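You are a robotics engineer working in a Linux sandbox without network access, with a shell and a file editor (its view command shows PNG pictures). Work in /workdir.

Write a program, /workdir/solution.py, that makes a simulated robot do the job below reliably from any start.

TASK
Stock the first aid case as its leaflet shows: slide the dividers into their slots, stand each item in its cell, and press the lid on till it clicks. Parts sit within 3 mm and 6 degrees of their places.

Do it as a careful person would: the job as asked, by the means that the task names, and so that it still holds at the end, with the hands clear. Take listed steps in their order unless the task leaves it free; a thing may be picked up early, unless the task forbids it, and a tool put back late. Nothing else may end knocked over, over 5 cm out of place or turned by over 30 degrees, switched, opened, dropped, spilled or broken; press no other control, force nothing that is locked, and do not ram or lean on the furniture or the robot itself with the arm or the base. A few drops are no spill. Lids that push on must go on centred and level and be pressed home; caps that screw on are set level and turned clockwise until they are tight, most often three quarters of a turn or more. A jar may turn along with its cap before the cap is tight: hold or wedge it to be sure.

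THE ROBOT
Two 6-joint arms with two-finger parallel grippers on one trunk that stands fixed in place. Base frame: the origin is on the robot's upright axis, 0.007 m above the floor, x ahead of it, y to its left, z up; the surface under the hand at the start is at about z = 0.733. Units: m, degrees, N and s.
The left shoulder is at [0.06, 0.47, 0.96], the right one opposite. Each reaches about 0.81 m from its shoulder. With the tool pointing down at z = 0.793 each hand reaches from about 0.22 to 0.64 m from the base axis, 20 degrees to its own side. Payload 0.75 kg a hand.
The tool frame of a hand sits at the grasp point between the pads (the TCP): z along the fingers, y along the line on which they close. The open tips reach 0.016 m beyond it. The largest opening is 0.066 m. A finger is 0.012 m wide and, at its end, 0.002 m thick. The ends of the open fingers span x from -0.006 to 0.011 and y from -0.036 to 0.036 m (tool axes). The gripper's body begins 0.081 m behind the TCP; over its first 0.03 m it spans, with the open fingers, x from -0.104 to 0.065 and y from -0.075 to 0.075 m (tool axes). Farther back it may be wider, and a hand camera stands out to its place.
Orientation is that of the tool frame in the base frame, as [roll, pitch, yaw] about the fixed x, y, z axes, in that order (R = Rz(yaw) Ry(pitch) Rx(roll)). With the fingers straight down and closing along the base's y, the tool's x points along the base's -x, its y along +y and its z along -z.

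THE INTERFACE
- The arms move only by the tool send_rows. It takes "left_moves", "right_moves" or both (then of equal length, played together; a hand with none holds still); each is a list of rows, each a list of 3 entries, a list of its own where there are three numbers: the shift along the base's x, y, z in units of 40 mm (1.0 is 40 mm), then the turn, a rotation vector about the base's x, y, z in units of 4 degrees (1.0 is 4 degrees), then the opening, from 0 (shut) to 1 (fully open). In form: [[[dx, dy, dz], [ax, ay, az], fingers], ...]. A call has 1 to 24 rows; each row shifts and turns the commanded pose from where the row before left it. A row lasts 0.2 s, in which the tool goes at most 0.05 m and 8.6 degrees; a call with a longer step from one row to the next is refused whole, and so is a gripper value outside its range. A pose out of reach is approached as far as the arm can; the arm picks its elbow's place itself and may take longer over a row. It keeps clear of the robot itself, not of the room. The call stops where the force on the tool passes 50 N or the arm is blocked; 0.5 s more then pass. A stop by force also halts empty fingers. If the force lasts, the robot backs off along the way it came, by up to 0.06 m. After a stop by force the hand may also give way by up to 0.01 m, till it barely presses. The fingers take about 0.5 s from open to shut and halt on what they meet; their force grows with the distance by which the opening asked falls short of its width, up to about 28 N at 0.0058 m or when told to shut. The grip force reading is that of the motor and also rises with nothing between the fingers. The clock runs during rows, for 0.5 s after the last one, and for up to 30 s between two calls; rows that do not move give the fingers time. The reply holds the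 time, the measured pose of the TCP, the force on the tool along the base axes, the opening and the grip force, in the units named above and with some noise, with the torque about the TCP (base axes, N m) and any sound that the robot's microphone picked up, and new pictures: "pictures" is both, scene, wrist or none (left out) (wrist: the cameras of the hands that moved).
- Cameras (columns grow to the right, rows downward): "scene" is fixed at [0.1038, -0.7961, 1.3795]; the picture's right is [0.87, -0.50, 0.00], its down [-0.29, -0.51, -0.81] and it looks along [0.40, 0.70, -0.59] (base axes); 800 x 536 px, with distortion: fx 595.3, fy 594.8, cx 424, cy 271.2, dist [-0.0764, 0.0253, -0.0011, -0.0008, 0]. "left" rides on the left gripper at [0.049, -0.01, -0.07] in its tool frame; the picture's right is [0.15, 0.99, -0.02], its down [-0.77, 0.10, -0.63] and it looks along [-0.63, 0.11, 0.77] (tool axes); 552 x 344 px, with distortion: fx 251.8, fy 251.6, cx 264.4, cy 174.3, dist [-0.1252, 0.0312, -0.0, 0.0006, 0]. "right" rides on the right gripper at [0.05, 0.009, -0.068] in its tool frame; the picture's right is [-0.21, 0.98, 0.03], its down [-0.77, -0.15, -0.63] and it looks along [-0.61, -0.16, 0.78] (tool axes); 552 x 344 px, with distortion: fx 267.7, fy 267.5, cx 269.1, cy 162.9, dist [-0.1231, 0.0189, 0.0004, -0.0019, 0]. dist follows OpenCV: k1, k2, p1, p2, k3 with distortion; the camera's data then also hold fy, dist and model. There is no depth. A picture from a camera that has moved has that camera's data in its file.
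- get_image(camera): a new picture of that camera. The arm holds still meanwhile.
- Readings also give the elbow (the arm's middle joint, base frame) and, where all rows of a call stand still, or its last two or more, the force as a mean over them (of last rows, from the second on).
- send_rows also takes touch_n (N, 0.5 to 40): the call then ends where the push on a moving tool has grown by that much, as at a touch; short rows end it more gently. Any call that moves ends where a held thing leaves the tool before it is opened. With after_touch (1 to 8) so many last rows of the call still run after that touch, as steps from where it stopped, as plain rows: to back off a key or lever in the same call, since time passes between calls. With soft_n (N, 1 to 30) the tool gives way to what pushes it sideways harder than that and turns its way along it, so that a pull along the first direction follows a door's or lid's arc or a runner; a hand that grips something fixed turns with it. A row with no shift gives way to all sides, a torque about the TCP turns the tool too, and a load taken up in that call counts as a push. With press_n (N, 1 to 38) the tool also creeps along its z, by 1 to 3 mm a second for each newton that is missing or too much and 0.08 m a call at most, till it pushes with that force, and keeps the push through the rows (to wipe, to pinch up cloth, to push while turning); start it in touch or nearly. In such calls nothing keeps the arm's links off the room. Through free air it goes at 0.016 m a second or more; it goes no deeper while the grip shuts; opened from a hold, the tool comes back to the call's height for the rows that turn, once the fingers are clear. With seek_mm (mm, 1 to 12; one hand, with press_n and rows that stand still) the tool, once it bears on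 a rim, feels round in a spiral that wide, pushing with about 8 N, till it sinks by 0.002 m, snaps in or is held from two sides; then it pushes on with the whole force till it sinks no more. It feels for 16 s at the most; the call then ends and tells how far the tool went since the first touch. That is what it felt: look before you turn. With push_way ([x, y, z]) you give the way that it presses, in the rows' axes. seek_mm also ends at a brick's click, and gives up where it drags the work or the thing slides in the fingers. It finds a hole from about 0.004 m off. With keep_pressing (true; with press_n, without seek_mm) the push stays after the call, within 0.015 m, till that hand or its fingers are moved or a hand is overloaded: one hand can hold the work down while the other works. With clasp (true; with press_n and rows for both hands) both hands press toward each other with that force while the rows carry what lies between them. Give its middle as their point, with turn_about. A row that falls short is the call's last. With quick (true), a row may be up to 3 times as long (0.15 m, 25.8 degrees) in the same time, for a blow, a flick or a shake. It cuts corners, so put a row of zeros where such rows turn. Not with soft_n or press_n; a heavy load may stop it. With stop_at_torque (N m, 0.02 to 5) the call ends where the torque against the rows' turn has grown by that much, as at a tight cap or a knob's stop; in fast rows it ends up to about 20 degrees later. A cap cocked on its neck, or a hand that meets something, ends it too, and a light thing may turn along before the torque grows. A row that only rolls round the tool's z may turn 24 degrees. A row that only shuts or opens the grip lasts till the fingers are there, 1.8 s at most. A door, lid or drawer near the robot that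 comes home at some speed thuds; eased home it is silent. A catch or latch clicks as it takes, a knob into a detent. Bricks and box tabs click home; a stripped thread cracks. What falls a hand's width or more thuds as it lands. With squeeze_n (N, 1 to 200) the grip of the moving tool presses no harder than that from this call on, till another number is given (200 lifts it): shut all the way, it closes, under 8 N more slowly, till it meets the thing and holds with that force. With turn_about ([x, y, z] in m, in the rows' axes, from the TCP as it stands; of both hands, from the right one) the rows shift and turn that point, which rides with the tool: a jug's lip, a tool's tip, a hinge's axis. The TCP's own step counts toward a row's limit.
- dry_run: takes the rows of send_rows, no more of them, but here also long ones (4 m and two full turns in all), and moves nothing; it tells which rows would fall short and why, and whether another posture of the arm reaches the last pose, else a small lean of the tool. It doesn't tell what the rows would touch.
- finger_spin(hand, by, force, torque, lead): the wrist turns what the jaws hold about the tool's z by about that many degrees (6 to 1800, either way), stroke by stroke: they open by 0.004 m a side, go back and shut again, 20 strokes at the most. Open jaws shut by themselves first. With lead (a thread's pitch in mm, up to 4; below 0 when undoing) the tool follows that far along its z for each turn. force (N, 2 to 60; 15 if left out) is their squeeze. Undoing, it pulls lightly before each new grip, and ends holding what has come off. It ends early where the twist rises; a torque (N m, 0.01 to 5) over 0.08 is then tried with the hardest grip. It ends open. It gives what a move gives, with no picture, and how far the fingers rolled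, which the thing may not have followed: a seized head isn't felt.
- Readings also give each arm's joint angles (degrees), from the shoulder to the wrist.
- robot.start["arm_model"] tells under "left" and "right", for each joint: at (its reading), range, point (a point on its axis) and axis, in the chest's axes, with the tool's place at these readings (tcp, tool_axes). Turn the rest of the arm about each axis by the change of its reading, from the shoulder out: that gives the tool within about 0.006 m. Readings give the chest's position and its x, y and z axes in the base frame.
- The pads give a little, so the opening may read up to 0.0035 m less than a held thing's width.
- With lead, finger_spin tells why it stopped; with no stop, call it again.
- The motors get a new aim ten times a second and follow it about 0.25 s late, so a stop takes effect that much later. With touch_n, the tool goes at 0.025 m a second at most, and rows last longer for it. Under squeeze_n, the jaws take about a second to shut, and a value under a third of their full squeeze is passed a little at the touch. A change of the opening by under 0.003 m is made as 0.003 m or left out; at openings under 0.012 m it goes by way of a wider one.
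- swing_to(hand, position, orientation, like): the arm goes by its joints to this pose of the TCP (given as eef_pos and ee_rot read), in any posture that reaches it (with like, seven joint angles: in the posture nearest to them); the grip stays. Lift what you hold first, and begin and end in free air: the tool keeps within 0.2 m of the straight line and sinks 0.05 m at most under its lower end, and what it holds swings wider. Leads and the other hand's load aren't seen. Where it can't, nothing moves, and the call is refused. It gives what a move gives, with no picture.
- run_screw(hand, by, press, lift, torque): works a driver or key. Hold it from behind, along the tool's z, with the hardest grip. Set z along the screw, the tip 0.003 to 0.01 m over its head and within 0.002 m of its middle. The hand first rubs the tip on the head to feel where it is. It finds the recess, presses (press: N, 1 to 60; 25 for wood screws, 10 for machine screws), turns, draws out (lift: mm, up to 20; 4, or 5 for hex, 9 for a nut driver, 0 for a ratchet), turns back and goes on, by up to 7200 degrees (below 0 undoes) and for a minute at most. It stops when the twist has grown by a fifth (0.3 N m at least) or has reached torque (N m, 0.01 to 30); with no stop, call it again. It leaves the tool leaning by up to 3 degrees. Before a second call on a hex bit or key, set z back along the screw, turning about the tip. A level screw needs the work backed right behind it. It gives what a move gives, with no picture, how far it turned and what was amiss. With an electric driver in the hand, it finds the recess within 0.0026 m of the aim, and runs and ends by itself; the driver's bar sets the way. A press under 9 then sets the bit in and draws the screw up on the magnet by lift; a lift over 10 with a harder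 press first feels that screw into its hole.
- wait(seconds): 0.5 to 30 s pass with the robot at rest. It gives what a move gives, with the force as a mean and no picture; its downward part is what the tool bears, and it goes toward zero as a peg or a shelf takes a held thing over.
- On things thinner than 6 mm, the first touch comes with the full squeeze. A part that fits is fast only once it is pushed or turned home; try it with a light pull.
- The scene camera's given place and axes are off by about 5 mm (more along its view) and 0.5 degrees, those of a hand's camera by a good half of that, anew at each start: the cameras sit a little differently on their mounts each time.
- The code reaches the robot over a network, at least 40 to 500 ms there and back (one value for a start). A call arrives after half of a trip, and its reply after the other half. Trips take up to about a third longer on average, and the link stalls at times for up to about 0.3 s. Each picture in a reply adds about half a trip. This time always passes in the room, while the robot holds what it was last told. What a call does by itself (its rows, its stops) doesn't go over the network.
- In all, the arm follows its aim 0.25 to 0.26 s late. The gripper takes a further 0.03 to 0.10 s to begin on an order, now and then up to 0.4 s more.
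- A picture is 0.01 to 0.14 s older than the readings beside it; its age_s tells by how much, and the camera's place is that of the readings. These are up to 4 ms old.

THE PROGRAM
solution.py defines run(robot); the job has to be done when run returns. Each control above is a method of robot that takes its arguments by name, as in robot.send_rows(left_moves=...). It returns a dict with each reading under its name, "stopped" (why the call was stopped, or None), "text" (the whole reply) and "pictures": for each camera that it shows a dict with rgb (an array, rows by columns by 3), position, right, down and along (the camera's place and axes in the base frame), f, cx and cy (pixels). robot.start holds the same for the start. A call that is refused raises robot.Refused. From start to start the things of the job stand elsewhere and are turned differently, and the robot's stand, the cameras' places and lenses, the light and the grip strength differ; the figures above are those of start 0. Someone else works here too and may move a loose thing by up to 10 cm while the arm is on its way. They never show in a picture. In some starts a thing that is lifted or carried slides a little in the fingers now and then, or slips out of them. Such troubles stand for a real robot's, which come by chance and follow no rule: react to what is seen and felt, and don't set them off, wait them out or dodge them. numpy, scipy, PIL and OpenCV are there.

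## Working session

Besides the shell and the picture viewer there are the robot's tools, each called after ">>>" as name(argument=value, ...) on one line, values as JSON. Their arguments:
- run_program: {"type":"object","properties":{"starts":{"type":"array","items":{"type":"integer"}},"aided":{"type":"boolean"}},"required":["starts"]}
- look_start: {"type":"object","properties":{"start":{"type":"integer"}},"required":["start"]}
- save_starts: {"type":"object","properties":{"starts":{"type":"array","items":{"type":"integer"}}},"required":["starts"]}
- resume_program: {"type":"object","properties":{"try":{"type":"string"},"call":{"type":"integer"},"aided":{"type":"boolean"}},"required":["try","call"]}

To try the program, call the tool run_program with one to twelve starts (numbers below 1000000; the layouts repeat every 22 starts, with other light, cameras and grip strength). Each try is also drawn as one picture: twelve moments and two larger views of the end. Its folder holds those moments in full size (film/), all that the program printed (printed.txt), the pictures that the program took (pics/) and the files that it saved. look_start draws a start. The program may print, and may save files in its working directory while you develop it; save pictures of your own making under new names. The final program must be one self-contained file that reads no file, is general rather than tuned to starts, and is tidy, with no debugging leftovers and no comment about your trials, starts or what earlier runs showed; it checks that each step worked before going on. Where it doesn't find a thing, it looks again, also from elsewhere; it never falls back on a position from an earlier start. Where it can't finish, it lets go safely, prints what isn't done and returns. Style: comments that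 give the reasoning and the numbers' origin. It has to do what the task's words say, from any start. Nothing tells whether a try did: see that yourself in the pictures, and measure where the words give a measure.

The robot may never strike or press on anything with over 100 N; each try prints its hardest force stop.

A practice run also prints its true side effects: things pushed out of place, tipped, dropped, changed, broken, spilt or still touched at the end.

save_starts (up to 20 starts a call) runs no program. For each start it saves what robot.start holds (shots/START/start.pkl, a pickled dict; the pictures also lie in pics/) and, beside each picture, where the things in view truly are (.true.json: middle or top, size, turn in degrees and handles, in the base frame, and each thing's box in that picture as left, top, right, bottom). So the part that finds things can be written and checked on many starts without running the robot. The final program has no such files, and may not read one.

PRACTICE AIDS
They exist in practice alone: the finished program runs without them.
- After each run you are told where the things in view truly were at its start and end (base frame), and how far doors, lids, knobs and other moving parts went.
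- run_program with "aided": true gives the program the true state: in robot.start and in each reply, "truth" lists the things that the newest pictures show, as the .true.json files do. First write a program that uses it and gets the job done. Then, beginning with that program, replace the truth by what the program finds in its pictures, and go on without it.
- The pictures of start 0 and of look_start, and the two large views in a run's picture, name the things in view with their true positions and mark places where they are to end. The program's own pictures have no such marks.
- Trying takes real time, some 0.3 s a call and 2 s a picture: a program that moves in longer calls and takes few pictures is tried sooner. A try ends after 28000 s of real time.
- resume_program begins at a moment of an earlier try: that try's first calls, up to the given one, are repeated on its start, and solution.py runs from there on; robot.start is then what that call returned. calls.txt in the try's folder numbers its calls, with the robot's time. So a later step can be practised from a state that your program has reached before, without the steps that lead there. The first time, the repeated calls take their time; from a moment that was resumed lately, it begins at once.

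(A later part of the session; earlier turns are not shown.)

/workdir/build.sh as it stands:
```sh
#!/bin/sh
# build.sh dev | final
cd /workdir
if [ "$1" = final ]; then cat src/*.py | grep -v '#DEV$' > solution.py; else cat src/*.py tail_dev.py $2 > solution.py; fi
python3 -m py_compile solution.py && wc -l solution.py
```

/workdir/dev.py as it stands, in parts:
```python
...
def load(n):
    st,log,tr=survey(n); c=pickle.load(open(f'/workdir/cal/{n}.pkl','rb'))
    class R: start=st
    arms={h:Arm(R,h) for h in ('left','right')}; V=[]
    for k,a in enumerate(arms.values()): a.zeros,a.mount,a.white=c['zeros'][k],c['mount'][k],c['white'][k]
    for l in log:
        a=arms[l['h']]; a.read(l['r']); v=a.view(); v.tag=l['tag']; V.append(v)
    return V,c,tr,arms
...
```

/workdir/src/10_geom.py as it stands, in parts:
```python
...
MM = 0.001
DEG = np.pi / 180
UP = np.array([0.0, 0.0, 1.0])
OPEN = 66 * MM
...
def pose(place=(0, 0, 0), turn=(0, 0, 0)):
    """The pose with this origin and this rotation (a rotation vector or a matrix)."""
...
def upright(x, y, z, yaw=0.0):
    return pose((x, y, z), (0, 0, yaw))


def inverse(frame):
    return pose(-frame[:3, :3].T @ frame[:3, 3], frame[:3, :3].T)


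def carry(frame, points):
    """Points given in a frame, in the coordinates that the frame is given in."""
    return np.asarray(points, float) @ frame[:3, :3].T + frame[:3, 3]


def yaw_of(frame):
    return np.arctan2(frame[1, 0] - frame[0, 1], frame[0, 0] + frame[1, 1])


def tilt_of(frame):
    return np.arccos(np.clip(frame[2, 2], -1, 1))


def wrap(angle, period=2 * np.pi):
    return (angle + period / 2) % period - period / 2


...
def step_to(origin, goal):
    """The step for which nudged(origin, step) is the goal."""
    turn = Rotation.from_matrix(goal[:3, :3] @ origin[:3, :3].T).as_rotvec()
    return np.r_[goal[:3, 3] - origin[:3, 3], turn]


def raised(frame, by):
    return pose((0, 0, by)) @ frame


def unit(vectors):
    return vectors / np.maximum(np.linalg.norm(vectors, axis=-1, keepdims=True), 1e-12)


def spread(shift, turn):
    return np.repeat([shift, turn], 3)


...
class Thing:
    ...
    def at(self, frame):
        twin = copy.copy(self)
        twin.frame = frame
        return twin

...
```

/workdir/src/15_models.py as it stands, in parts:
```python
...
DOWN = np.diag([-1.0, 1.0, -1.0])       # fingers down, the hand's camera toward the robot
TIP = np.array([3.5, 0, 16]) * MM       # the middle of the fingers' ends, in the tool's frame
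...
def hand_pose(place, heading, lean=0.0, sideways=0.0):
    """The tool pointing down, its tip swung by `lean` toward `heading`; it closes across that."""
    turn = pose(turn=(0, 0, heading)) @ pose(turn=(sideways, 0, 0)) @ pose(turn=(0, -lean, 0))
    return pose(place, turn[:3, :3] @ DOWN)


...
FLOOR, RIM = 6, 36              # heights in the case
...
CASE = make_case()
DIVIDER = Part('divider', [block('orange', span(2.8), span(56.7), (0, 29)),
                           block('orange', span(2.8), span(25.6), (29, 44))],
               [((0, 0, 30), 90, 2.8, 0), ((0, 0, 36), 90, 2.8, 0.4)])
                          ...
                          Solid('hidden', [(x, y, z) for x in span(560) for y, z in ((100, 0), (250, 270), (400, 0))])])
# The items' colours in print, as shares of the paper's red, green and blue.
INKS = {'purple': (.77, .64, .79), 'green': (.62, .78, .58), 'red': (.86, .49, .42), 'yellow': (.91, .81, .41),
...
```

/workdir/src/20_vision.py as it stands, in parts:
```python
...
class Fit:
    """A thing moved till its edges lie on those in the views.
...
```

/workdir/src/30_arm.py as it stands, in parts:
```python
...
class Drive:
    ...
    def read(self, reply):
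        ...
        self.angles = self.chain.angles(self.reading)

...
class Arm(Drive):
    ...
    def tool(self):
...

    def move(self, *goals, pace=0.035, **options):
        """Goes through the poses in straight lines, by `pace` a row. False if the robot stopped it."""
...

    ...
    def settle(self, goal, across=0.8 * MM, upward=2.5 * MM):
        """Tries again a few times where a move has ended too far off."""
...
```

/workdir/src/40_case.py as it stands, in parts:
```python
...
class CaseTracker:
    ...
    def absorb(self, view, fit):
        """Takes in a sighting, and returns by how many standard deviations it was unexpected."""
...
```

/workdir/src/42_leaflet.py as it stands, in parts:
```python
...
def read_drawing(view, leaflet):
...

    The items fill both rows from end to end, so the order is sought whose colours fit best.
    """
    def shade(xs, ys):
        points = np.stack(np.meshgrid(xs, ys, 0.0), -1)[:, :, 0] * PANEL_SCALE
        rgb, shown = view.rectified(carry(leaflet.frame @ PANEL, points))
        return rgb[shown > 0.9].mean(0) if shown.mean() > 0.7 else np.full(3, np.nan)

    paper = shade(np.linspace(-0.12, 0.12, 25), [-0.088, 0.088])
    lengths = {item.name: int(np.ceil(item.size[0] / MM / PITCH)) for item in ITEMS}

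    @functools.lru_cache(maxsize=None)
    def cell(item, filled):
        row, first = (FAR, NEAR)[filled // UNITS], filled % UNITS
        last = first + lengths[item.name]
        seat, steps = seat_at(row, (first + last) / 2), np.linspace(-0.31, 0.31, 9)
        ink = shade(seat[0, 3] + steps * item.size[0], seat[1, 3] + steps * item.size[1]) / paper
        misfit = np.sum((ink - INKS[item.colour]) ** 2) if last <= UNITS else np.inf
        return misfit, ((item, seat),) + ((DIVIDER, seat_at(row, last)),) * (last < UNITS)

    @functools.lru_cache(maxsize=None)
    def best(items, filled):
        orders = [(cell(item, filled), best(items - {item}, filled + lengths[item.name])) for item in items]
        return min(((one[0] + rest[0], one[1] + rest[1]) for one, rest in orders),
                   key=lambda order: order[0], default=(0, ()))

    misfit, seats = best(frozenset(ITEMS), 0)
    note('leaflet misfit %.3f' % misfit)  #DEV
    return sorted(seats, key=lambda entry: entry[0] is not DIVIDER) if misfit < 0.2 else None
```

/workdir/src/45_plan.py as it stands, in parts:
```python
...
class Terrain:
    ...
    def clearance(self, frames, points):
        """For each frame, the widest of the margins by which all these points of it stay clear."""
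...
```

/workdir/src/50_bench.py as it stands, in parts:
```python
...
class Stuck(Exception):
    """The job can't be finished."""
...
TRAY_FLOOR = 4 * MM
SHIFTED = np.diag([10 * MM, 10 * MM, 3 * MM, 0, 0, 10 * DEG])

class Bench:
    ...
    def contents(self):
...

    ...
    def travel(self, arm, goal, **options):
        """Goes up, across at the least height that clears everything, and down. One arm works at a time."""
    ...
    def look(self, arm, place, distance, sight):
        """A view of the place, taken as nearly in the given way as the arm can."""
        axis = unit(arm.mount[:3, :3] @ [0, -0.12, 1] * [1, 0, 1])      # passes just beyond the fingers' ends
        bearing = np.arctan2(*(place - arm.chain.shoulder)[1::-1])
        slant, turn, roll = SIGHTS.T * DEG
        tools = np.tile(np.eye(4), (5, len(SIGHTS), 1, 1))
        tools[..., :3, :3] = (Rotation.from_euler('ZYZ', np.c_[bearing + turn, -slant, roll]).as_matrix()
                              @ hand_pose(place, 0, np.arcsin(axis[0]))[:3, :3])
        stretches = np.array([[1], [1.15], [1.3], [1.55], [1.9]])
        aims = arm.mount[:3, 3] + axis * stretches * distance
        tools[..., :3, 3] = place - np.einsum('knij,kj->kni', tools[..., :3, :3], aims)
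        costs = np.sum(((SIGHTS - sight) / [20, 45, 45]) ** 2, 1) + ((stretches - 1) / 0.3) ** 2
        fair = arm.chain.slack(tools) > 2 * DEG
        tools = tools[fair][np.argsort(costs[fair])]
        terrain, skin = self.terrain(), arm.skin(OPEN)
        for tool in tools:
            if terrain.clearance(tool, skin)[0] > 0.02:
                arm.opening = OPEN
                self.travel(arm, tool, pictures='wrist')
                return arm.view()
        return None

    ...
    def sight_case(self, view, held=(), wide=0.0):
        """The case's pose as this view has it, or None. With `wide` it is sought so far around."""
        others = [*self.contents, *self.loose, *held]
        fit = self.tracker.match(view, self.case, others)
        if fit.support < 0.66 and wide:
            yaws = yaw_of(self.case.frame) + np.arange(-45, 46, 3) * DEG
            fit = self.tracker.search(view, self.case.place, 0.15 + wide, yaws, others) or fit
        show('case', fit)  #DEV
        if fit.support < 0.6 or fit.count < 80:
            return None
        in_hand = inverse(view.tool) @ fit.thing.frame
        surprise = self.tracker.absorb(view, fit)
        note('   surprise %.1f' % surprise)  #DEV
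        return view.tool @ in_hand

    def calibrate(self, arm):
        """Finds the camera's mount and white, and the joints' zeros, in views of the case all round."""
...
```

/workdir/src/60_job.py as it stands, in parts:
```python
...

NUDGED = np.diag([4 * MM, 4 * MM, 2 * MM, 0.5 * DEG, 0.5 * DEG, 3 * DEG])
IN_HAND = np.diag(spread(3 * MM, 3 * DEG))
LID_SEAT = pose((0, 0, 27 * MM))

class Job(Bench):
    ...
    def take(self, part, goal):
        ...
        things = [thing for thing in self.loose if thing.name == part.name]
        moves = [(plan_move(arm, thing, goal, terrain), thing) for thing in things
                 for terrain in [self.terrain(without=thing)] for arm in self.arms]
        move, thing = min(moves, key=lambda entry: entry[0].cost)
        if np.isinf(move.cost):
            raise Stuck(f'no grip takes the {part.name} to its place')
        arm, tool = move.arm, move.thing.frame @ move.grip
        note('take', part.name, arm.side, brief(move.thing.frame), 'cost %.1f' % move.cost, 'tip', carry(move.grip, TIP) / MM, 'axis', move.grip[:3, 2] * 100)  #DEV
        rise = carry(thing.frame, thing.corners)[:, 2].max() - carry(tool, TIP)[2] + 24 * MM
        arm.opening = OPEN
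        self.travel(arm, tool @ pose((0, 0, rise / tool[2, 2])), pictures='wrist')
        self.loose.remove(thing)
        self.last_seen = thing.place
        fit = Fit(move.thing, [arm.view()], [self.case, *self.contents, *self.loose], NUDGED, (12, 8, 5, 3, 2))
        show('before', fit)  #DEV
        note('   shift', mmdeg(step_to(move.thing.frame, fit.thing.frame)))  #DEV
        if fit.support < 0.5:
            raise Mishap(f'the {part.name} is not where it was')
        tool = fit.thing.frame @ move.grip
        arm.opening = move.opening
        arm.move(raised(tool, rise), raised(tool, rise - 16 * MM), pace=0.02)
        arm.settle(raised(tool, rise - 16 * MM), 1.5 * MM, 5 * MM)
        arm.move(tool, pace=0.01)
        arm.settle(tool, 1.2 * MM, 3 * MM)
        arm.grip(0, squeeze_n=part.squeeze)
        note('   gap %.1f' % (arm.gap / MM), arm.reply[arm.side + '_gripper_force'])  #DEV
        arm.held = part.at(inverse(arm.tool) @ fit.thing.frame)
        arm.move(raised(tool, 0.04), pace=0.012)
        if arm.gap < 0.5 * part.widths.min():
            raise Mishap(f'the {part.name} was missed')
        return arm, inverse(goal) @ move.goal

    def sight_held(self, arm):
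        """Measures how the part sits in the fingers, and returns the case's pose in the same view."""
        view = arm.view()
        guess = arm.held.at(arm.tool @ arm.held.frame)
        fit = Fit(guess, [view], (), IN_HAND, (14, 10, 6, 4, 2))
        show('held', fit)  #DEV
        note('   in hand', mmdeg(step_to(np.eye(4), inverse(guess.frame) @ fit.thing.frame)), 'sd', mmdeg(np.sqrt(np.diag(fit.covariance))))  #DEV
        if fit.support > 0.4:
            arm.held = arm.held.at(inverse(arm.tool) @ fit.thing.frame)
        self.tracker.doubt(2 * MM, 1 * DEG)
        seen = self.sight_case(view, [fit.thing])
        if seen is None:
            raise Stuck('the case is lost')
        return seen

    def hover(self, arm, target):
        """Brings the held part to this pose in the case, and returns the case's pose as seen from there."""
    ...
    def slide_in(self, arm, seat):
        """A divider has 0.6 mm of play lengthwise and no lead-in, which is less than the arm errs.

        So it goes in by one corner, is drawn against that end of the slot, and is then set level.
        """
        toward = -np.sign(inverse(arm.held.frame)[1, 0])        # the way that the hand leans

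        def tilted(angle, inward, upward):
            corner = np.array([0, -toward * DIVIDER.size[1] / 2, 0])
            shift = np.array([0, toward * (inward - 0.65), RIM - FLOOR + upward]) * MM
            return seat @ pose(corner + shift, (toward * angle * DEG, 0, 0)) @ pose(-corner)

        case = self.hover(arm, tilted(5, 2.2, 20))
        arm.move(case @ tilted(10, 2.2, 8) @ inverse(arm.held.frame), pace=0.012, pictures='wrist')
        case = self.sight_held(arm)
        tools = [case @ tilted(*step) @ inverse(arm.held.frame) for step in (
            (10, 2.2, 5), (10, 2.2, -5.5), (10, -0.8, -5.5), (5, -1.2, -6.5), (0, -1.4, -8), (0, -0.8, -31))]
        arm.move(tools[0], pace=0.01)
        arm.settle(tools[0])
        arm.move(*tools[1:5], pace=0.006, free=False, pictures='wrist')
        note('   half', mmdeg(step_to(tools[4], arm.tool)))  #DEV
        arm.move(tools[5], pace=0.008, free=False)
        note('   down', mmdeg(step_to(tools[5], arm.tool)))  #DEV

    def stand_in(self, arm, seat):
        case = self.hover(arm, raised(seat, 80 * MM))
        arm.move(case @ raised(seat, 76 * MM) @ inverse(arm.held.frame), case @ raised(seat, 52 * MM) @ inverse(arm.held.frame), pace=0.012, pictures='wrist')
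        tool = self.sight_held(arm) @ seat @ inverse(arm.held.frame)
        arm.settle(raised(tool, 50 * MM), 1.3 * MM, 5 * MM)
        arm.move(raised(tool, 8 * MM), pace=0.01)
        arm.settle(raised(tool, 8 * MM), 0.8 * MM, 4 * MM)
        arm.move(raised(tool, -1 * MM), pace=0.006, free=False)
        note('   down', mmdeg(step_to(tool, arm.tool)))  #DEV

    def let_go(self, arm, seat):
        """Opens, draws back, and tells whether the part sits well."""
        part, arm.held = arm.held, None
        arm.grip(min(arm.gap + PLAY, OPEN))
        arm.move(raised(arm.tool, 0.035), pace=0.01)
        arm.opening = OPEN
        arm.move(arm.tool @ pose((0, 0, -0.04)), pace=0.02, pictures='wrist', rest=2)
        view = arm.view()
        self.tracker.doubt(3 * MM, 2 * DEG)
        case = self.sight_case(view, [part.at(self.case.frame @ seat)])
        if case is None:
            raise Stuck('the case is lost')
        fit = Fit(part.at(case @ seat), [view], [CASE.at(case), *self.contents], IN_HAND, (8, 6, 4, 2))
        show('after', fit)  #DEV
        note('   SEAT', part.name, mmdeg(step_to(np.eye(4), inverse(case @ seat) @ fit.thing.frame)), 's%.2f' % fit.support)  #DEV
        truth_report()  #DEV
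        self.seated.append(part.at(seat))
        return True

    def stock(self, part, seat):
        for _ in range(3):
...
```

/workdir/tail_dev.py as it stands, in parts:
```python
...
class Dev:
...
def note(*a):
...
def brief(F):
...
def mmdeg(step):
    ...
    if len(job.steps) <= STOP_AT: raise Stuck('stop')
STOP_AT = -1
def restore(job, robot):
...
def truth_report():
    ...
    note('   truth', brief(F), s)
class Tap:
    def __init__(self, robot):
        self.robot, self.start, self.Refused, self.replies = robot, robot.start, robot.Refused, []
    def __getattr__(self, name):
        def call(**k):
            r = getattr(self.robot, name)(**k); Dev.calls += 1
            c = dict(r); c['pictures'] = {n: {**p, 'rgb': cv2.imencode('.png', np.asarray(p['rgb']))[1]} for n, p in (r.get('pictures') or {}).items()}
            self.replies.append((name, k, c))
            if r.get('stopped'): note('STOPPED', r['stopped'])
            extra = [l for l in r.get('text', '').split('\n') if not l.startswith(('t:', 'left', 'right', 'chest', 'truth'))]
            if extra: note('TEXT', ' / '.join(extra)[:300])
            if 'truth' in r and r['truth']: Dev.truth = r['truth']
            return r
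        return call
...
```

View /workdir/v/a.png

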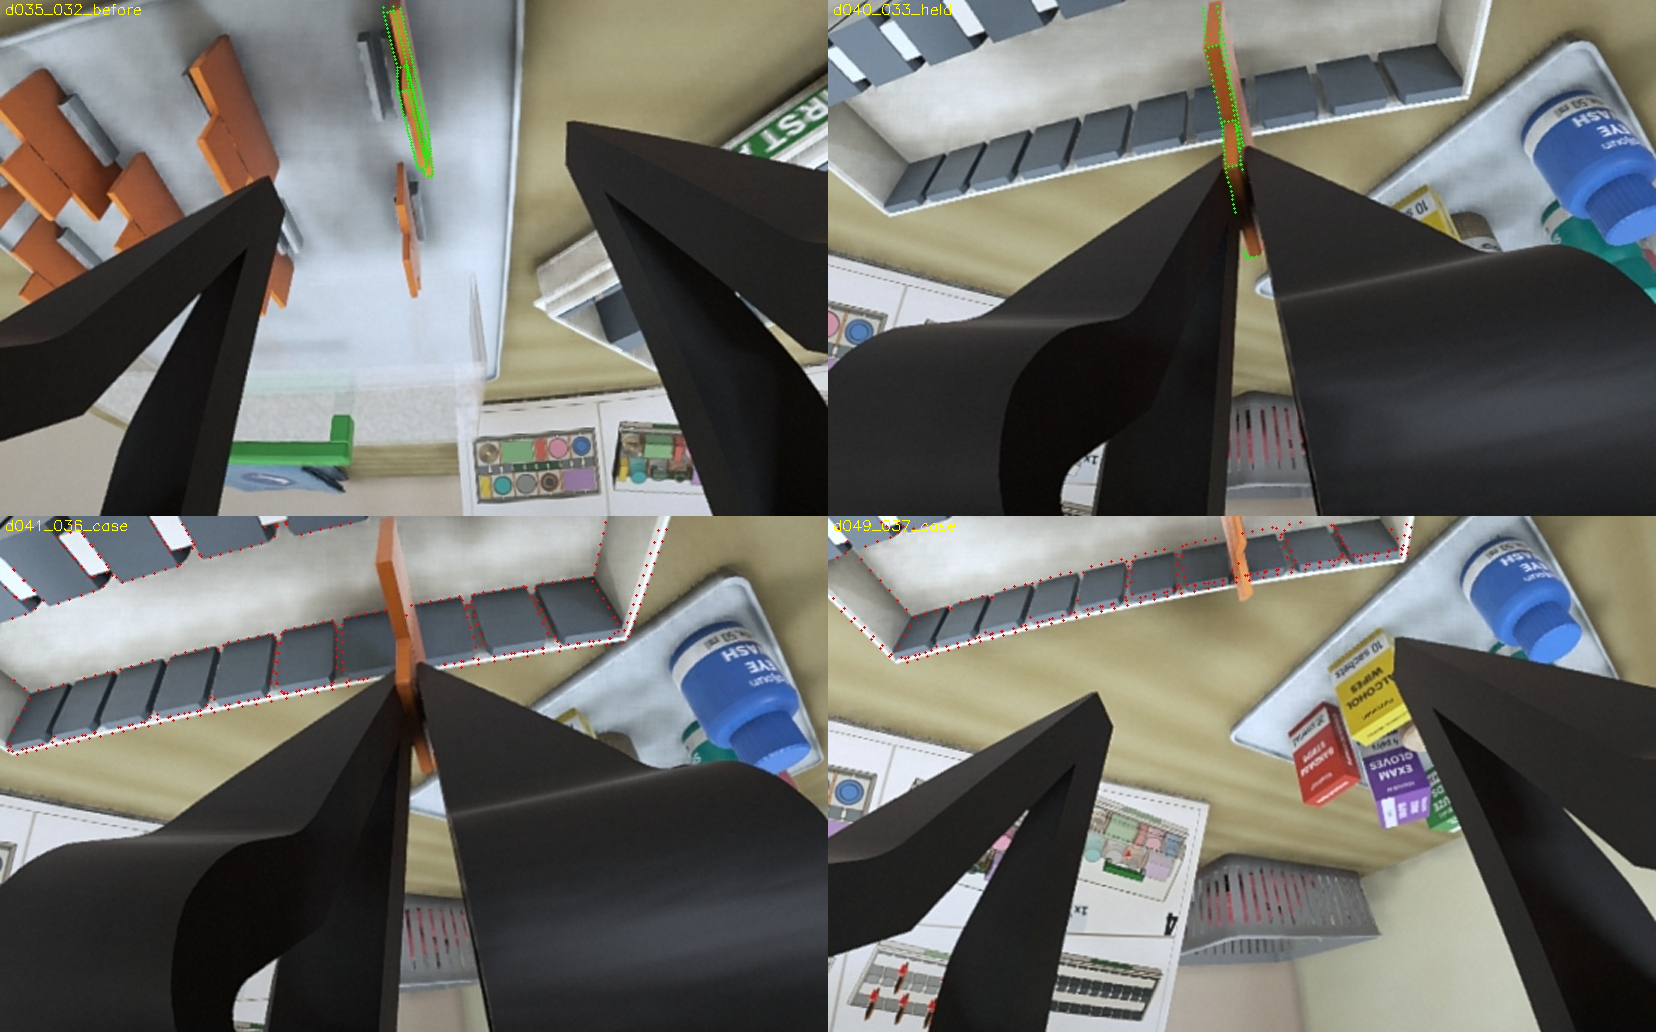

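```bash
cd /workdir && python3 - <<'EOF'
import re
def sub(path, old, new):
    s = open(path).read(); assert s.count(old) == 1, (path, old[:40], s.count(old)); open(path, 'w').write(s.replace(old, new))
s = open('src/15_models.py').read()
i = s.index("# The items' colours in print")
open('src/15_models.py', 'w').write(s[:i] + """# The items' colours in print, over the mean red, green and blue of the whole drawing.
INKS = {'purple': (1.14, 0.99, 1.31), 'green': (0.92, 1.20, 0.96), 'red': (1.26, 0.76, 0.69),
        'yellow': (1.33, 1.25, 0.70), 'pink': (1.36, 1.05, 1.21), 'grey': (0.99, 1.00, 1.04),
        'beige': (0.94, 0.88, 0.78), 'teal': (0.61, 1.09, 1.14), 'blue': (0.62, 0.82, 1.14),
        'brown': (0.77, 0.70, 0.67)}
""")
sub('src/42_leaflet.py', "paper = shade(np.linspace(-0.12, 0.12, 25), [-0.088, 0.088])", "light = shade(np.linspace(-0.12, 0.12, 60), np.linspace(-0.06, 0.06, 30))")
sub('src/42_leaflet.py', ") / paper", ") / light")
sub('src/42_leaflet.py', "misfit < 0.2", "misfit < 0.3")
sub('src/50_bench.py', """        axis = unit(arm.mount[:3, :3] @ [0, -0.12, 1] * [1, 0, 1])      # passes just beyond the fingers' ends
""", """        axis = unit(TIP / 2 - arm.mount[:3, 3])         # the line of sight between the fingers
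        plumb = pose(turn=unit(np.cross(UP, DOWN @ axis)) * np.arccos(axis[2]))[:3, :3] @ DOWN
""")
sub('src/50_bench.py', """        tools[..., :3, :3] = (Rotation.from_euler('ZYZ', np.c_[bearing + turn, -slant, roll]).as_matrix()
                              @ hand_pose(place, 0, np.arcsin(axis[0]))[:3, :3])
""", """        tools[..., :3, :3] = Rotation.from_euler('ZYZ', np.c_[bearing + turn, -slant, roll]).as_matrix() @ plumb
""")
sub('src/50_bench.py', """        in_hand = inverse(view.tool) @ fit.thing.frame
        surprise = self.tracker.absorb(view, fit)
        note('   surprise %.1f' % surprise)  #DEV
        return view.tool @ in_hand
""", """        surprise = self.tracker.absorb(view, fit)
        fit = Fit(self.case, [view], others, NUDGED, (4, 3, 2))
        note('   surprise %.1f' % surprise, brief(fit.thing.frame), 's%.2f' % fit.support)  #DEV
        return fit.thing.frame
""")
sub('src/50_bench.py', "SHIFTED = np.diag", "NUDGED = np.diag([4 * MM, 4 * MM, 2 * MM, 0.5 * DEG, 0.5 * DEG, 3 * DEG])\nSHIFTED = np.diag")
sub('src/60_job.py', """NUDGED = np.diag([4 * MM, 4 * MM, 2 * MM, 0.5 * DEG, 0.5 * DEG, 3 * DEG])
IN_HAND = np.diag(spread(3 * MM, 3 * DEG))
""", """IN_HAND = np.array([2 * MM, 0.3 * MM, 2 * MM, 1.5 * DEG, 3 * DEG, 0.7 * DEG])     # about the fingers' ends
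""")
sub('src/60_job.py', """        rise = carry(thing.frame, thing.corners)[:, 2].max() - carry(tool, TIP)[2] + 24 * MM
        arm.opening = OPEN
        self.travel(arm, tool @ pose((0, 0, rise / tool[2, 2])), pictures='wrist')
""", """        rise = carry(thing.frame, thing.corners)[:, 2].max() - carry(tool, TIP)[2] + 24 * MM
        arm.opening = OPEN
        aside = np.sign(arm.mount[1, 3]) * (OPEN - move.opening) / 2
        terrain, skin = self.terrain(), arm.skin(OPEN)
        peeks = [raised(tool @ pose((30 * MM, aside, -back * MM)), up * MM) for up in range(0, 100, 10) for back in (60, 90)]
        self.travel(arm, next((peek for peek in peeks if terrain.clearance(peek, skin)[0] > 0.01), peeks[-1]), pictures='wrist')
""")
sub('src/60_job.py', """        arm.move(raised(tool, rise), raised(tool, rise - 16 * MM), pace=0.02)
""", """        arm.move(raised(tool, max(rise, arm.tool[2, 3] - tool[2, 3])), raised(tool, rise - 16 * MM), pace=0.02)
""")
sub('src/60_job.py', """        arm.held = part.at(inverse(arm.tool) @ fit.thing.frame)
        arm.move(raised(tool, 0.04)""", """        arm.held = part.at(pose((inverse(arm.tool) @ tool)[:3, 3] * [1, 0, 1]) @ inverse(move.grip))
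        arm.move(raised(tool, 0.04)""")
sub('src/60_job.py', """        fit = Fit(guess, [view], (), IN_HAND, (14, 10, 6, 4, 2))
""", """        axes = arm.tool[:3, :3]
        freedom = linalg.block_diag(axes, axes)
        freedom[:3, 3:] = np.cross(axes.T, guess.place - carry(arm.tool, TIP)).T
        fit = Fit(guess, [view], (), freedom * IN_HAND, (10, 6, 4, 3, 2))
""")
sub('src/60_job.py', """            raise Stuck('the case is lost')
        return seen
""", """            raise Stuck('the case is lost')
        compare(fit.thing, seen)  #DEV
        return seen
""")
s = open('src/60_job.py').read()
a, b = s.index("        case = self.hover(arm, tilted(5, 2.2, 20))"), s.index("    def stand_in")
s = s[:a] + """        def sunk():
            return RIM * MM - carry(inverse(case) @ arm.tool @ arm.held.frame, DIVIDER.corners)[:, 2].min()

        case = self.hover(arm, tilted(8, 2.7, 18))
        for inward in (2.7, 4, 1.5, 2.7, 5):
            arm.move(case @ tilted(8, inward, 7) @ inverse(arm.held.frame), pace=0.012, pictures='wrist')
            case = self.sight_held(arm)
            tools = [case @ tilted(*step) @ inverse(arm.held.frame) for step in (
                (8, inward, 4), (8, inward, -9), (7, inward - 4, -12), (0, inward - 4.5, -16), (0, 0, -31))]
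            arm.move(tools[0], pace=0.01)
            arm.settle(tools[0])
            arm.move(tools[1], pace=0.006, free=False)
            note('   corner %.1f' % (sunk() / MM), mmdeg(step_to(tools[1], arm.tool)))  #DEV
            if sunk() > 3 * MM:
                arm.move(*tools[2:4], pace=0.004, free=False)
                note('   half %.1f' % (sunk() / MM), mmdeg(step_to(tools[3], arm.tool)))  #DEV
                if sunk() > 9 * MM:
                    arm.move(tools[4], pace=0.008, free=False)
                    note('   down %.1f' % (sunk() / MM), mmdeg(step_to(tools[4], arm.tool)))  #DEV
                    return
            arm.move(raised(arm.tool, sunk() + 5 * MM), pace=0.008, free=False)
        raise Stuck('the divider does not go into its slot')

""" + s[b:]
s = s.replace("""        arm.opening = OPEN
        arm.move(arm.tool @ pose((0, 0, -0.04)), pace=0.02, pictures='wrist', rest=2)
        view = arm.view()
""", """        self.seated.append(part.at(seat))
        view = self.look(arm, self.contents[-1].middle, 0.2, (25, 30, -30))
        self.seated.pop()
""").replace("[CASE.at(case), *self.contents], IN_HAND,", "[CASE.at(case), *self.contents], np.diag(spread(3 * MM, 3 * DEG)),")
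s = s.replace("        truth_report()  #DEV\n", "        compare(fit.thing, case)  #DEV\n")
open('src/60_job.py', 'w').write(s)
s = open('tail_dev.py').read()
s = s.replace("class Tap:", """def compare(thing, seen):
    T = Dev.truth; c = [t for t in T if t['name'] == 'first aid case']
    mine = carry(inverse(seen), thing.middle) / MM; rel = inverse(seen) @ thing.frame
    if not c: return
    F = upright(*c[0]['centre'][:2], c[0]['foot_top_z'][0], c[0]['yaw'] * DEG)
    if abs(wrap(yaw_of(F) - yaw_of(seen))) > 2: F = F @ upright(0, 0, 0, np.pi)
    t = min((t for t in T if t is not c[0]), key=lambda t: np.linalg.norm(carry(inverse(F), t['centre']) / MM - mine), default=None)
    if t: note('   truth', t['name'], carry(inverse(F), t['centre']) / MM, 'tilt', t.get('tilt'), 'yaw %.0f' % wrap(t.get('yaw', 0) - yaw_of(F) / DEG, 180), 'mine', mine, 'tilt %.1f yaw %.1f' % (tilt_of(rel) / DEG, wrap(yaw_of(rel) / DEG, 180)))
class Tap:""").replace("STOP_AT = -1", "STOP_AT = int(open('/workdir/stop_at.txt').read())")
open('tail_dev.py', 'w').write(s)
EOF
echo 10 > stop_at.txt; ./build.sh dev; python3 -c "
import json;d=json.load(open('shots/0/pics/000_scene.true.json'));print(str(d)[:900])"
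```

```text
1579 solution.py
{'time_s': 0.0, 'things': [{'name': 'first aid case', 'centre': [0.492, 0.014, 0.751], 'size': [0.264, 0.142, 0.036], 'yaw': -85.0, 'tilt': 0, 'foot_top_z': [0.733, 0.769], 'box': [321, 209, 461, 311]}, {'name': 'case divider', 'centre': [0.328, -0.207, 0.759], 'size': [0.003, 0.057, 0.044], 'yaw': -82.0, 'tilt': 0, 'foot_top_z': [0.737, 0.781], 'box': [339, 342, 373, 374]}, {'name': 'case divider', 'centre': [0.338, -0.269, 0.759], 'size': [0.003, 0.057, 0.044], 'yaw': 93.0, 'tilt': 0, 'foot_top_z': [0.737, 0.781], 'box': [362, 366, 399, 398]}, {'name': 'case divider', 'centre': [0.34, -0.345, 0.759], 'size': [0.003, 0.057, 0.044], 'yaw': 95.0, 'tilt': 0, 'foot_top_z': [0.737, 0.781], 'box': [389, 401, 426, 436]}, {'name': 'case divider', 'centre': [0.345, -0.409, 0.759], 'size': [0.003, 0.057, 0.044], 'yaw': -87.0, 'tilt': 0, 'foot_top_z': [0.737, 0.781], 'box': [416, 433, 455, 469]}, 
```

>>> run_program(starts=[0,13], aided=true)

```text
start 0: the program ran to its end; ended at 356 s after 150 calls; force stops 0; side effects: aid divider is still touched; picture: runs/016_start0/film.png
truly, at the start (base frame, m): first aid case middle [0.492, 0.014, 0.751], turned -85.0 degrees; case divider middle [0.328, -0.207, 0.759], turned -82.0 degrees; case divider middle [0.338, -0.269, 0.759], turned 93.0 degrees; case divider middle [0.34, -0.345, 0.759], turned 95.0 degrees; case divider middle [0.345, -0.409, 0.759], turned -87.0 degrees; case divider middle [0.397, -0.212, 0.759], turned 95.0 degrees; case divider middle [0.409, -0.285, 0.759], turned 99.0 degrees; case divider middle [0.382, -0.327, 0.759], turned 91.0 degrees; case divider middle [0.413, -0.404, 0.759], turned 95.0 degrees; eye wash bottle middle [0.325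, 0.208, 0.77], turned -135.0 degrees; burn gel jar middle [0.336, 0.39, 0.764], turned 94.0 degrees; bandage strip box middle [0.482, 0.225, 0.769], turned -83.0 degrees; gauze pad box middle [0.456, 0.418, 0.765], turned -165.0 degrees; elastic bandage middle [0.407, 0.246, 0.764]; exam glove box middle [0.476, 0.319, 0.767], turned 62.0 degrees; iodine bottle middle [0.388, 0.347, 0.771], turned -101.0 degrees
truly, at the end (base frame, m): first aid case middle [0.396, -0.009, 0.751], turned -42.0 degrees; case divider middle [0.297, -0.48, 1.036], turned -89.0 degrees; case divider middle [0.419, 0.017, 0.761], turned 138.0 degrees; case divider middle [0.34, -0.345, 0.759], turned 95.0 degrees; case divider middle [0.345, -0.409, 0.759], turned -87.0 degrees; case divider middle [0.382, 0.05, 0.761], turned 138.0 degrees; case divider middle [0.456, -0.017, 0.761], turned 138.0 degrees; case divider middle [0.382, -0.327, 0.759], turned 91.0 degrees; case divider middle [0.413, -0.404, 0.759], turned 95.0 degrees; eye wash bottle middle [0.325, 0.208, 0.77], turned -135.0 degrees; burn gel jar middle [0.336, 0.39, 0.764], turned 94.0 degrees; bandage strip box middle [0.482, 0.225, 0.769], turned -83.0 degrees; gauze pad box middle [0.456, 0.418, 0.765], turned -165.0 degrees; elastic bandage middle [0.407, 0.246, 0.764]; exam glove box middle [0.476, 0.319, 0.767], turned 62.0 degrees; iodine bottle middle [0.388, 0.347, 0.771], turned -101.0 degrees
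Not done: the divider does not go into its slot.
calls 150 cpu 51

start 13: the program ran to its end; ended at 256 s after 75 calls; force stops 0; side effects: aid divider is still touched; picture: runs/016_start13/film.png
truly, at the start (base frame, m): first aid case middle [0.492, 0.231, 0.758], turned -68.0 degrees; case divider middle [0.379, -0.034, 0.765], turned 112.0 degrees; case divider middle [0.363, -0.071, 0.765], turned 103.0 degrees; case divider middle [0.372, -0.132, 0.765], turned 95.0 degrees; case divider middle [0.407, -0.194, 0.765], turned 79.0 degrees; case divider middle [0.425, -0.004, 0.765], turned 88.0 degrees; case divider middle [0.449, -0.093, 0.765], turned 101.0 degrees; case divider middle [0.464, -0.154, 0.765], turned 111.0 degrees; case divider middle [0.454, -0.228, 0.765], turned -90.0 degrees; eye wash bottle middle [0.279, 0.474, 0.777], turned -136.0 degrees; burn gel jar middle [0.262, 0.57, 0.771], turned -137.0 degrees; bandage strip box middle [0.403, 0.398, 0.776], turned 104.0 degrees; gauze pad box middle [0.437, 0.487, 0.772], turned 8.0 degrees; elastic bandage middle [0.371, 0.471, 0.771]; exam glove box middle [0.424, 0.604, 0.774], turned 95.0 degrees; iodine bottle middle [0.33, 0.578, 0.778], turned 101.0 degrees
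truly, at the end (base frame, m): first aid case middle [0.363, 0.151, 0.758], turned -25.0 degrees; case divider middle [0.378, 0.183, 0.767], turned 155.0 degrees; case divider middle [0.363, -0.07, 0.765], turned 103.0 degrees; case divider middle [0.371, -0.131, 0.765], turned 95.0 degrees; case divider middle [0.406, -0.193, 0.765], turned 79.0 degrees; case divider middle [0.333, 0.204, 0.767], turned -25.0 degrees; case divider middle [0.272, -0.477, 1.038], turned 90.0 degrees; case divider middle [0.464, -0.153, 0.765], turned 111.0 degrees; case divider middle [0.453, -0.228, 0.765], turned -90.0 degrees; eye wash bottle middle [0.279, 0.474, 0.777], turned -136.0 degrees; burn gel jar middle [0.262, 0.57, 0.771], turned -137.0 degrees; bandage strip box middle [0.403, 0.398, 0.776], turned 104.0 degrees; gauze pad box middle [0.437, 0.487, 0.772], turned 8.0 degrees; elastic bandage middle [0.371, 0.471, 0.771]; exam glove box middle [0.424, 0.604, 0.774], turned 95.0 degrees; iodine bottle middle [0.33, 0.578, 0.778], turned 101.0 degrees
Not done: the case is lost.
calls 75 cpu 55
```

```bash
cd /workdir && sed -n '/CHECKPOINT 18/,$p' runs/016_start0/log.txt | grep -v -e 'fit case' -e settle -e surprise| cut -c1-170
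```

```text
 26 CHECKPOINT 18 cpu 42
 26 slide left (487.4 9.6 731.6 y-85.8 t0.0) (391.4 -14.4 731.6 y-37.8 t0.0) grip [-36.8   0.   34.4] cost 1.2
 29    gap 0.0198
 33    now (393.1 -12.3 731.9 y-41.5 t0.0)
 33 take divider right (389.9 -214.7 737.6 y-86.0 t0.0) cost 0.7 tip [ 0.  0. 30.] axis [  0.   17.4 -98.5]
 35    fit before (390.5 -217.4 735.2 y-86.3 t0.9) s0.82 c0.52 n170
 35    shift [ 0.7 -2.7 -2.4 -0.8 -0.2 -0.2]
 38    gap 2.2 28.3
 40    fit held (378.2 46.6 788.3 y-41.5 t6.6) s0.79 c0.71 n149
 40    in hand [ 0.1 -0.7  0.4 -0.7 -0.  -0.2] sd [0.3 0.4 0.4 0.5 0.5 0.2]
 40    truth case divider [-50.3  30.5  80. ] tilt 8 yaw 0 mine [-50.  31.  79.] tilt 6.7 yaw 0.1
 41    fit held (382.2 48.2 779.3 y-42.9 t9.2) s0.54 c0.81 n144
 41    in hand [ 1.7  0.1  1.2  1.  -2.7 -1. ] sd [0.4 0.4 0.5 0.6 0.6 0.2]
 41    truth case divider [-49.4  33.9  69. ] tilt 9 yaw 0 mine [-49.3  34.2  69.6] tilt 9.2 yaw -1.2
 47    corner 10.5 [ 0.  -2.2 -1.7 -0.2  0.4 -0.2]
 48    half 15.2 [ 1.3 -0.2  0.9  0.2  0.2 -0.2]
 49    down 27.3 [ 1.7  1.2  3.8  0.2 -0.2 -0.4]
 52    fit after (378.9 49.8 738.7 y-41.7 t0.6) s0.88 c0.55 n101
 52    SEAT divider [-0.5  1.   0.   0.4  0.5 -0.1] s0.88
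 52    truth case divider [-50.   34.7  28. ] tilt 0 yaw 0 mine [-50.3  36.   28. ] tilt 0.6 yaw -0.1
 52 CHECKPOINT 17 cpu 46
 52 take divider right (329.9 -270.8 737.3 y-87.5 t0.0) cost 0.7 tip [ 0.  0. 30.] axis [  0.   17.4 -98.5]
 53    fit before (330.8 -274.2 735.3 y-88.0 t0.8) s0.84 c0.53 n168
 53    shift [ 0.9 -3.4 -2.  -0.7 -0.3 -0.5]
 56    gap 2.0 27.6
 58    fit held (417.1 12.0 789.2 y-42.8 t8.4) s0.59 c0.83 n145
 58    in hand [ 1.7 -0.7  1.9  0.4 -2.8 -1. ] sd [0.4 0.4 0.4 0.5 0.5 0.2]
 58    truth case divider [ 0.7 29.7 79. ] tilt 7 yaw 0 mine [ 1.2 29.7 79.3] tilt 8.3 yaw -1.0
 59    fit held (418.4 16.0 779.2 y-42.4 t7.3) s0.53 c0.86 n143
 59    in hand [ 0.8 -0.5 -0.3 -0.8 -1.2 -0.6] sd [0.4 0.5 0.6 0.7 0.7 0.2]
 59    truth case divider [-0.5 34.1 69. ] tilt 8 yaw 1 mine [ 0.2 33.9 69.4] tilt 7.3 yaw -0.6
 65    corner 6.7 [ 1.   1.3  2.5  0.5 -0.1  0.1]
 66    half 1.4 [ 4.1  4.4 15.7  1.7 -1.   0. ]
 68    fit held (419.1 17.8 776.7 y-41.3 t6.4) s0.57 c0.84 n82
 68    in hand [-0.1 -0.7 -0.7 -1.4  0.3  0.1] sd [0.3 0.4 0.3 0.5 0.4 0.3]
 68    truth case divider [-1.7 37.  67. ] tilt 9 yaw 3 mine [ 0.2 36.2 66.7] tilt 6.4 yaw 0.5
 74    corner 7.7 [ 0.4  0.   1.3 -0.1 -0.2  0.2]
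 75    half 2.7 [ 3.6  3.6 14.1  1.4 -1.  -0. ]
 77    fit held (418.4 15.3 778.2 y-41.9 t8.1) s0.57 c0.85 n90
 77    in hand [ 0.3  0.2 -0.1  0.2 -0.4 -0.2] sd [0.4 0.4 0.3 0.5 0.5 0.3]
 77    truth case divider [-0.5 34.1 69. ] tilt 10 yaw 2 mine [ 1.1 33.3 68. ] tilt 8.2 yaw -0.0
 79    corner 7.4 [ 1.3 -0.6  1.7  0.1 -0.3 -0.1]
 80    half 12.8 [ 2.9  0.1  3.6  0.7 -0.4 -0.8]
 81    down 25.8 [ 1.1 -0.4  5.4  0.3 -0.2 -0.6]
 84    fit after (415.9 17.4 737.7 y-41.9 t1.6) s0.83 c0.56 n51
 84    SEAT divider [-1.   0.2 -0.7  0.9  1.3 -0.2] s0.83
 84    truth case divider [-0.5 34.1 28. ] tilt 0 yaw 0 mine [-0.5 34.9 27.3] tilt 1.6 yaw -0.2
 84 CHECKPOINT 16 cpu 48
 84 take divider right (400.6 -287.1 737.1 y-81.8 t0.0) cost 0.7 tip [ 0.  0. 30.] axis [  0.   17.4 -98.5]
 85    fit before (399.9 -289.4 735.8 y-82.4 t0.4) s0.79 c0.59 n170
 85    shift [-0.7 -2.3 -1.3 -0.4 -0.1 -0.6]
 89    gap 2.2 27.8
 91    fit held (455.7 -15.4 793.1 y-42.8 t8.7) s0.58 c0.79 n151
 91    in hand [ 1.1  0.5  0.7  0.3 -1.6 -0.6] sd [0.5 0.5 0.6 0.6 0.6 0.3]
 91    truth case divider [48.5 34.2 83. ] tilt 8 yaw 0 mine [49.2 34.7 82.8] tilt 8.7 yaw -0.9
 92    fit held (454.5 -19.3 777.3 y-43.1 t7.1) s0.56 c0.85 n143
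 92    in hand [ 1.9 -1.2  0.3 -1.1 -2.8 -1.2] sd [0.4 0.5 0.4 0.6 0.6 0.2]
 92    truth case divider [49. 32. 67.] tilt 8 yaw 1 mine [51.  31.7 67.2] tilt 7.0 yaw -1.2
 94    corner 6.2 [ 0.6  1.2  3.1  0.6 -0.2 -0.1]
 95    half 2.4 [ 3.1  4.4 14.6  1.4 -1.4  0.2]
 97    fit held (454.4 -15.7 777.6 y-41.3 t5.9) s0.63 c0.82 n75
 97    in hand [-0.7 -1.5  0.2 -2.   1.   0.3] sd [0.4 0.4 0.3 0.5 0.5 0.3]
 97    truth case divider [48.7 37.  67. ] tilt 10 yaw 3 mine [49.2 36.2 67.3] tilt 5.8 yaw 1.0
103    corner 9.3 [ 0.6 -0.6 -0.2 -0.  -0.4  0.1]
104    half 16.1 [ 1.1 -1.2  0.   0.1 -0.2 -0.7]
105    down 28.0 [ 0.8 -0.2  3.1  0.  -0.1 -0.6]
108    fit after (453.3 -17.0 738.5 y-42.2 t0.9) s0.71 c0.58 n120
108    SEAT divider [-0.3 -0.1 -0.1  0.8  0.4 -0.3] s0.71
108    truth case divider [49.9 34.1 28. ] tilt 0 yaw 0 mine [49.8 34.7 27.9] tilt 0.9 yaw -0.3
108 CHECKPOINT 15 cpu 49
108 take divider right (318.4 -205.9 731.7 y-83.1 t0.0) cost 0.9 tip [ 0.  0. 30.] axis [  0.   17.4 -98.5]
109    fit before (322.9 -212.0 732.7 y-82.7 t0.6) s0.86 c0.57 n170
109    shift [ 4.5 -6.1  1.  -0.4 -0.4  0.3]
112    gap 2.2 28.5
114    fit held (491.8 -51.6 792.8 y-43.5 t7.7) s0.57 c0.83 n155
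114    in hand [ 2.  -2.2  2.5 -1.  -2.5 -1.5] sd [0.5 0.5 0.4 0.5 0.5 0.3]
114    truth case divider [99.4 32.  83. ] tilt 8 yaw 0 mine [100.3  32.8  82.1] tilt 7.5 yaw -1.5
115    fit held (492.8 -50.3 781.0 y-43.3 t7.8) s0.54 c0.84 n155
115    in hand [ 0.9 -0.8  0.5 -0.6 -1.2 -1. ] sd [0.4 0.4 0.3 0.4 0.4 0.2]
115    truth case divider [98.8 34.2 71. ] tilt 9 yaw 2 mine [100.6  34.4  70.3] tilt 7.7 yaw -1.2
121    corner 7.8 [-0.9  0.5  1.3  0.4  0.   0.1]
122    half 2.5 [ 2.4  4.  14.3  1.3 -0.8  0. ]
124    fit held (492.6 -49.1 779.7 y-42.4 t7.8) s0.57 c0.86 n157
124    in hand [ 0.2 -0.3 -0.1 -0.5 -0.2 -0.4] sd [0.4 0.4 0.4 0.5 0.5 0.2]
124    truth case divider [97.6 38.1 69. ] tilt 10 yaw 4 mine [99.7 37.1 68.5] tilt 7.8 yaw 0.2
126    corner 6.8 [ 0.4 -0.2  2.2  0.1  0.1  0.2]
127    half 3.9 [ 4.1  2.2 12.9  1.2 -0.9  0.2]
129    fit held (490.1 -53.3 779.9 y-42.7 t7.8) s0.56 c0.86 n160
129    in hand [-0.  -0.  -0.1 -0.1  0.1 -0. ] sd [0.4 0.4 0.4 0.5 0.5 0.2]
129    truth case divider [98.  33.1 70. ] tilt 10 yaw 4 mine [100.   33.3  69.1] tilt 7.8 yaw 0.1
133    corner 8.6 [ 0.6 -0.8  0.5  0.1 -0.   0.4]
134    half 3.5 [ 3.8  2.4 13.3  1.1 -1.  -0. ]
136    fit held (490.9 -52.8 779.6 y-42.6 t8.5) s0.56 c0.85 n155
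136    in hand [-0.   0.2  0.3  0.5 -0.   0.1] sd [0.4 0.4 0.4 0.5 0.5 0.2]
136    truth case divider [98.1 34.5 69. ] tilt 11 yaw 4 mine [100.   34.7  68.5] tilt 8.4 yaw 0.3
138    corner 7.6 [ 0.1 -1.3  1.3 -0.1  0.   0.1]
139    half 3.3 [ 3.1  2.1 13.5  1.1 -1.1  0.1]
141    fit held (492.1 -52.9 779.1 y-42.9 t7.8) s0.54 c0.85 n159
141    in hand [ 0.1 -0.1 -0.2 -0.2 -0.  -0.1] sd [0.4 0.4 0.3 0.4 0.4 0.2]
141    truth case divider [98.9 35.2 69. ] tilt 10 yaw 4 mine [101.2  35.5  68.2] tilt 7.7 yaw 0.1
147    corner 7.1 [ 0.2 -1.   2.   0.1 -0.  -0.2]
148    half 3.3 [ 3.4  2.1 13.5  1.1 -1.2 -0. ]
```

```bash
cd /workdir && sed -n '/CHECKPOINT 18/,$p' runs/016_start13/log.txt | cut -c1-170
```

```text
 27 CHECKPOINT 18 cpu 48
 27 slide left (492.2 233.2 734.0 y-67.6 t0.0) (360.2 149.2 734.0 y-25.6 t0.0) grip [-9.  0. 34.] cost 0.5
 28    fit case (492.7 234.3 733.7 y-67.5 t0.6) s0.69 c0.99 n455
 28    surprise 3.0 (492.7 233.8 735.0 y-67.5 t0.4) s0.70
 30    gap 0.0196
 34    fit case (364.5 151.8 734.9 y-24.9 t0.3) s0.73 c1.00 n615
 34    surprise 1.0 (364.6 151.8 735.2 y-24.9 t0.2) s0.72
 34    now (364.7 151.7 735.4 y-24.9 t0.0)
 34 take divider left (428.5 0.2 735.4 y-91.0 t0.0) cost 0.9 tip [ 0.  0. 30.] axis [  0.   17.4 -98.5]
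 35    fit before (430.8 -1.3 735.2 y-91.6 t0.5) s0.87 c0.79 n151
 35    shift [ 2.2 -1.5 -0.1  0.5 -0.1 -0.6]
 36       settle [0.5 0.1 0.1] [0.1 0.1 0.2]
 37       settle [ 0.3 -0.2 -0.5] [-0.   0.1  0.3]
 38    gap 2.2 33.2
 41    fit held (334.0 205.7 795.6 y154.6 t8.7) s0.78 c0.84 n149
 41    in hand [-0.3 -1.5  2.2  0.7  0.5 -0.6] sd [0.1 0.4 0.8 0.6 0.2 0.2]
 41    fit case (364.2 153.9 735.0 y-24.9 t0.4) s0.71 c1.00 n623
 41    surprise 2.1 (364.5 153.7 735.3 y-24.9 t0.3) s0.71
 41    truth case divider [-50.4  39.4  83. ] tilt 8 yaw 0 mine [-50.1  37.5  81.8] tilt 8.7 yaw -0.5
 42    fit held (334.0 206.4 783.1 y155.3 t8.5) s0.81 c0.81 n150
 42    in hand [ 0.  -0.1  0.9  0.7  0.3  0.1] sd [0.1 0.3 0.7 0.5 0.2 0.2]
 42    fit case (364.3 153.6 735.2 y-25.0 t0.4) s0.69 c0.99 n626
 42    surprise 1.9 (364.6 153.5 735.4 y-25.0 t0.3) s0.70
 42    truth case divider [-50.4  39.4  69. ] tilt 7 yaw 0 mine [-50.5  38.2  69.2] tilt 8.5 yaw 0.2
 43       settle [ 0.5  0.9 -0.3] [ 0.1 -0.3 -0.1]
 44       settle [-0.1  0.4  0.1] [ 0.1 -0.  -0.2]
 45    corner 9.4 [-1.4  0.9 -0.5  0.2  0.1 -0.4]
 46    half 15.9 [-1.4 -1.3  0.2 -0.1  0.2 -0.1]
 47    down 28.4 [-0.8  0.1  2.6 -0.1 -0.1 -0.3]
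 50    fit case (363.7 154.2 735.7 y-25.1 t0.3) s0.75 c0.96 n619
 50    surprise 1.4 (363.8 154.1 735.9 y-25.1 t0.2) s0.75
 50    fit after (333.3 206.2 741.6 y-25.3 t0.2) s0.88 c0.94 n73
 50    SEAT divider [ 0.2 -0.8 -0.5 -0.  -0.1 -0.2] s0.88
 50    truth case divider [-49.6  35.4  28. ] tilt 0 yaw 0 mine [-49.8  34.3  27.5] tilt 0.1 yaw -0.2
 50 CHECKPOINT 17 cpu 53
 50 take divider left (381.5 -30.3 734.3 y112.9 t0.0) cost 1.2 tip [ 0.  0. 30.] axis [ -0.   -8.7 -99.6]
 51    fit before (381.6 -33.8 736.2 y112.2 t0.2) s0.80 c0.82 n152
 51    shift [ 0.1 -3.4  1.9 -0.2  0.  -0.6]
 52       settle [-0.5 -1.2  0.5] [-0.1  0.1  0. ]
 53       settle [-1.5  1.2 -1.7] [ 0.4  0.3 -0. ]
 54       settle [-0.1  0.7 -0.8] [0.2 0.  0.1]
 55    gap 2.2 32.9
 57    fit held (379.7 186.4 796.6 y154.8 t8.3) s0.73 c0.72 n139
 57    in hand [-0.5 -1.9  3.3  0.2  0.5 -0.2] sd [0.1 0.3 0.9 0.5 0.2 0.3]
 57    fit case (364.0 154.3 735.6 y-25.1 t0.3) s0.68 c0.98 n547
 57    surprise 1.6 (364.0 154.3 735.6 y-25.1 t0.2) s0.67
 57    truth case divider [ 0.2 39.8 84. ] tilt 8 yaw 0 mine [ 0.2 38.7 82.8] tilt 8.2 yaw -0.2
 58    fit held (378.4 185.8 784.1 y155.1 t7.9) s0.75 c0.71 n136
 58    in hand [ 0.2 -0.3  1.5 -0.2  0.2  0.2] sd [0.1 0.3 0.9 0.5 0.2 0.3]
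 58    fit case (364.2 154.2 736.0 y-25.1 t0.2) s0.67 c0.97 n550
 58    surprise 0.8 (364.3 154.3 736.0 y-25.2 t0.2) s0.67
 58    truth case divider [ 0.1 37.6 70. ] tilt 8 yaw 0 mine [-0.8 37.4 69.9] tilt 7.7 yaw 0.2
 59       settle [ 0.3  0.7 -0.1] [ 0.2 -0.3  0.3]
 60       settle [-0.1  0.  -0.4] [0.2 0.  0.3]
 61    corner 9.2 [-0.1 -0.  -0.1 -0.   0.1  0.2]
 62    half 14.5 [-1.1 -1.7  1.6 -0.3 -0.2 -0. ]
 63    down 29.3 [ 0.8 -2.1  1.9 -0.4 -0.1 -0.1]
 66    fit case (365.1 153.3 735.7 y-25.3 t0.3) s0.70 c0.93 n517
 66    surprise 1.4 (365.2 153.2 735.8 y-25.3 t0.2) s0.69
 66    fit after (380.4 184.4 741.1 y-25.3 t0.4) s0.89 c0.96 n81
 66    SEAT divider [ 0.4 -0.3 -0.7  0.1  0.2  0. ] s0.89
 66    truth case divider [ 0.1 35.3 28. ] tilt 0 yaw 0 mine [ 0.4 34.7 27.3] tilt 0.2 yaw 0.0
 66 CHECKPOINT 16 cpu 54
 66 take divider right (452.3 -90.8 737.3 y-78.4 t0.0) cost 4.1 tip [ 0.  0. 30.] axis [  0.   70.7 -70.7]
 68    fit before (458.3 -88.8 739.6 y-78.6 t0.4) s0.85 c0.61 n127
 68    shift [ 6.   2.   2.3 -0.4 -0.2 -0.2]
 69       settle [ 0.5  0.3 -0.3] [ 0.3 -0.  -0.1]
 70       settle [ 0.1 -0.3  0.4] [0.2 0.1 0. ]
 71    gap 2.2 32.7
 73    fit held (424.4 162.0 795.7 y-25.2 t9.8) s0.81 c0.97 n141
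 73    in hand [ 0.6 -2.9  1.2  1.8 -1.  -0.1] sd [0.4 0.6 0.3 0.5 0.3 0.2]
 73    fit case (365.5 156.1 734.3 y-27.2 t1.4) s0.76 c0.99 n72
```

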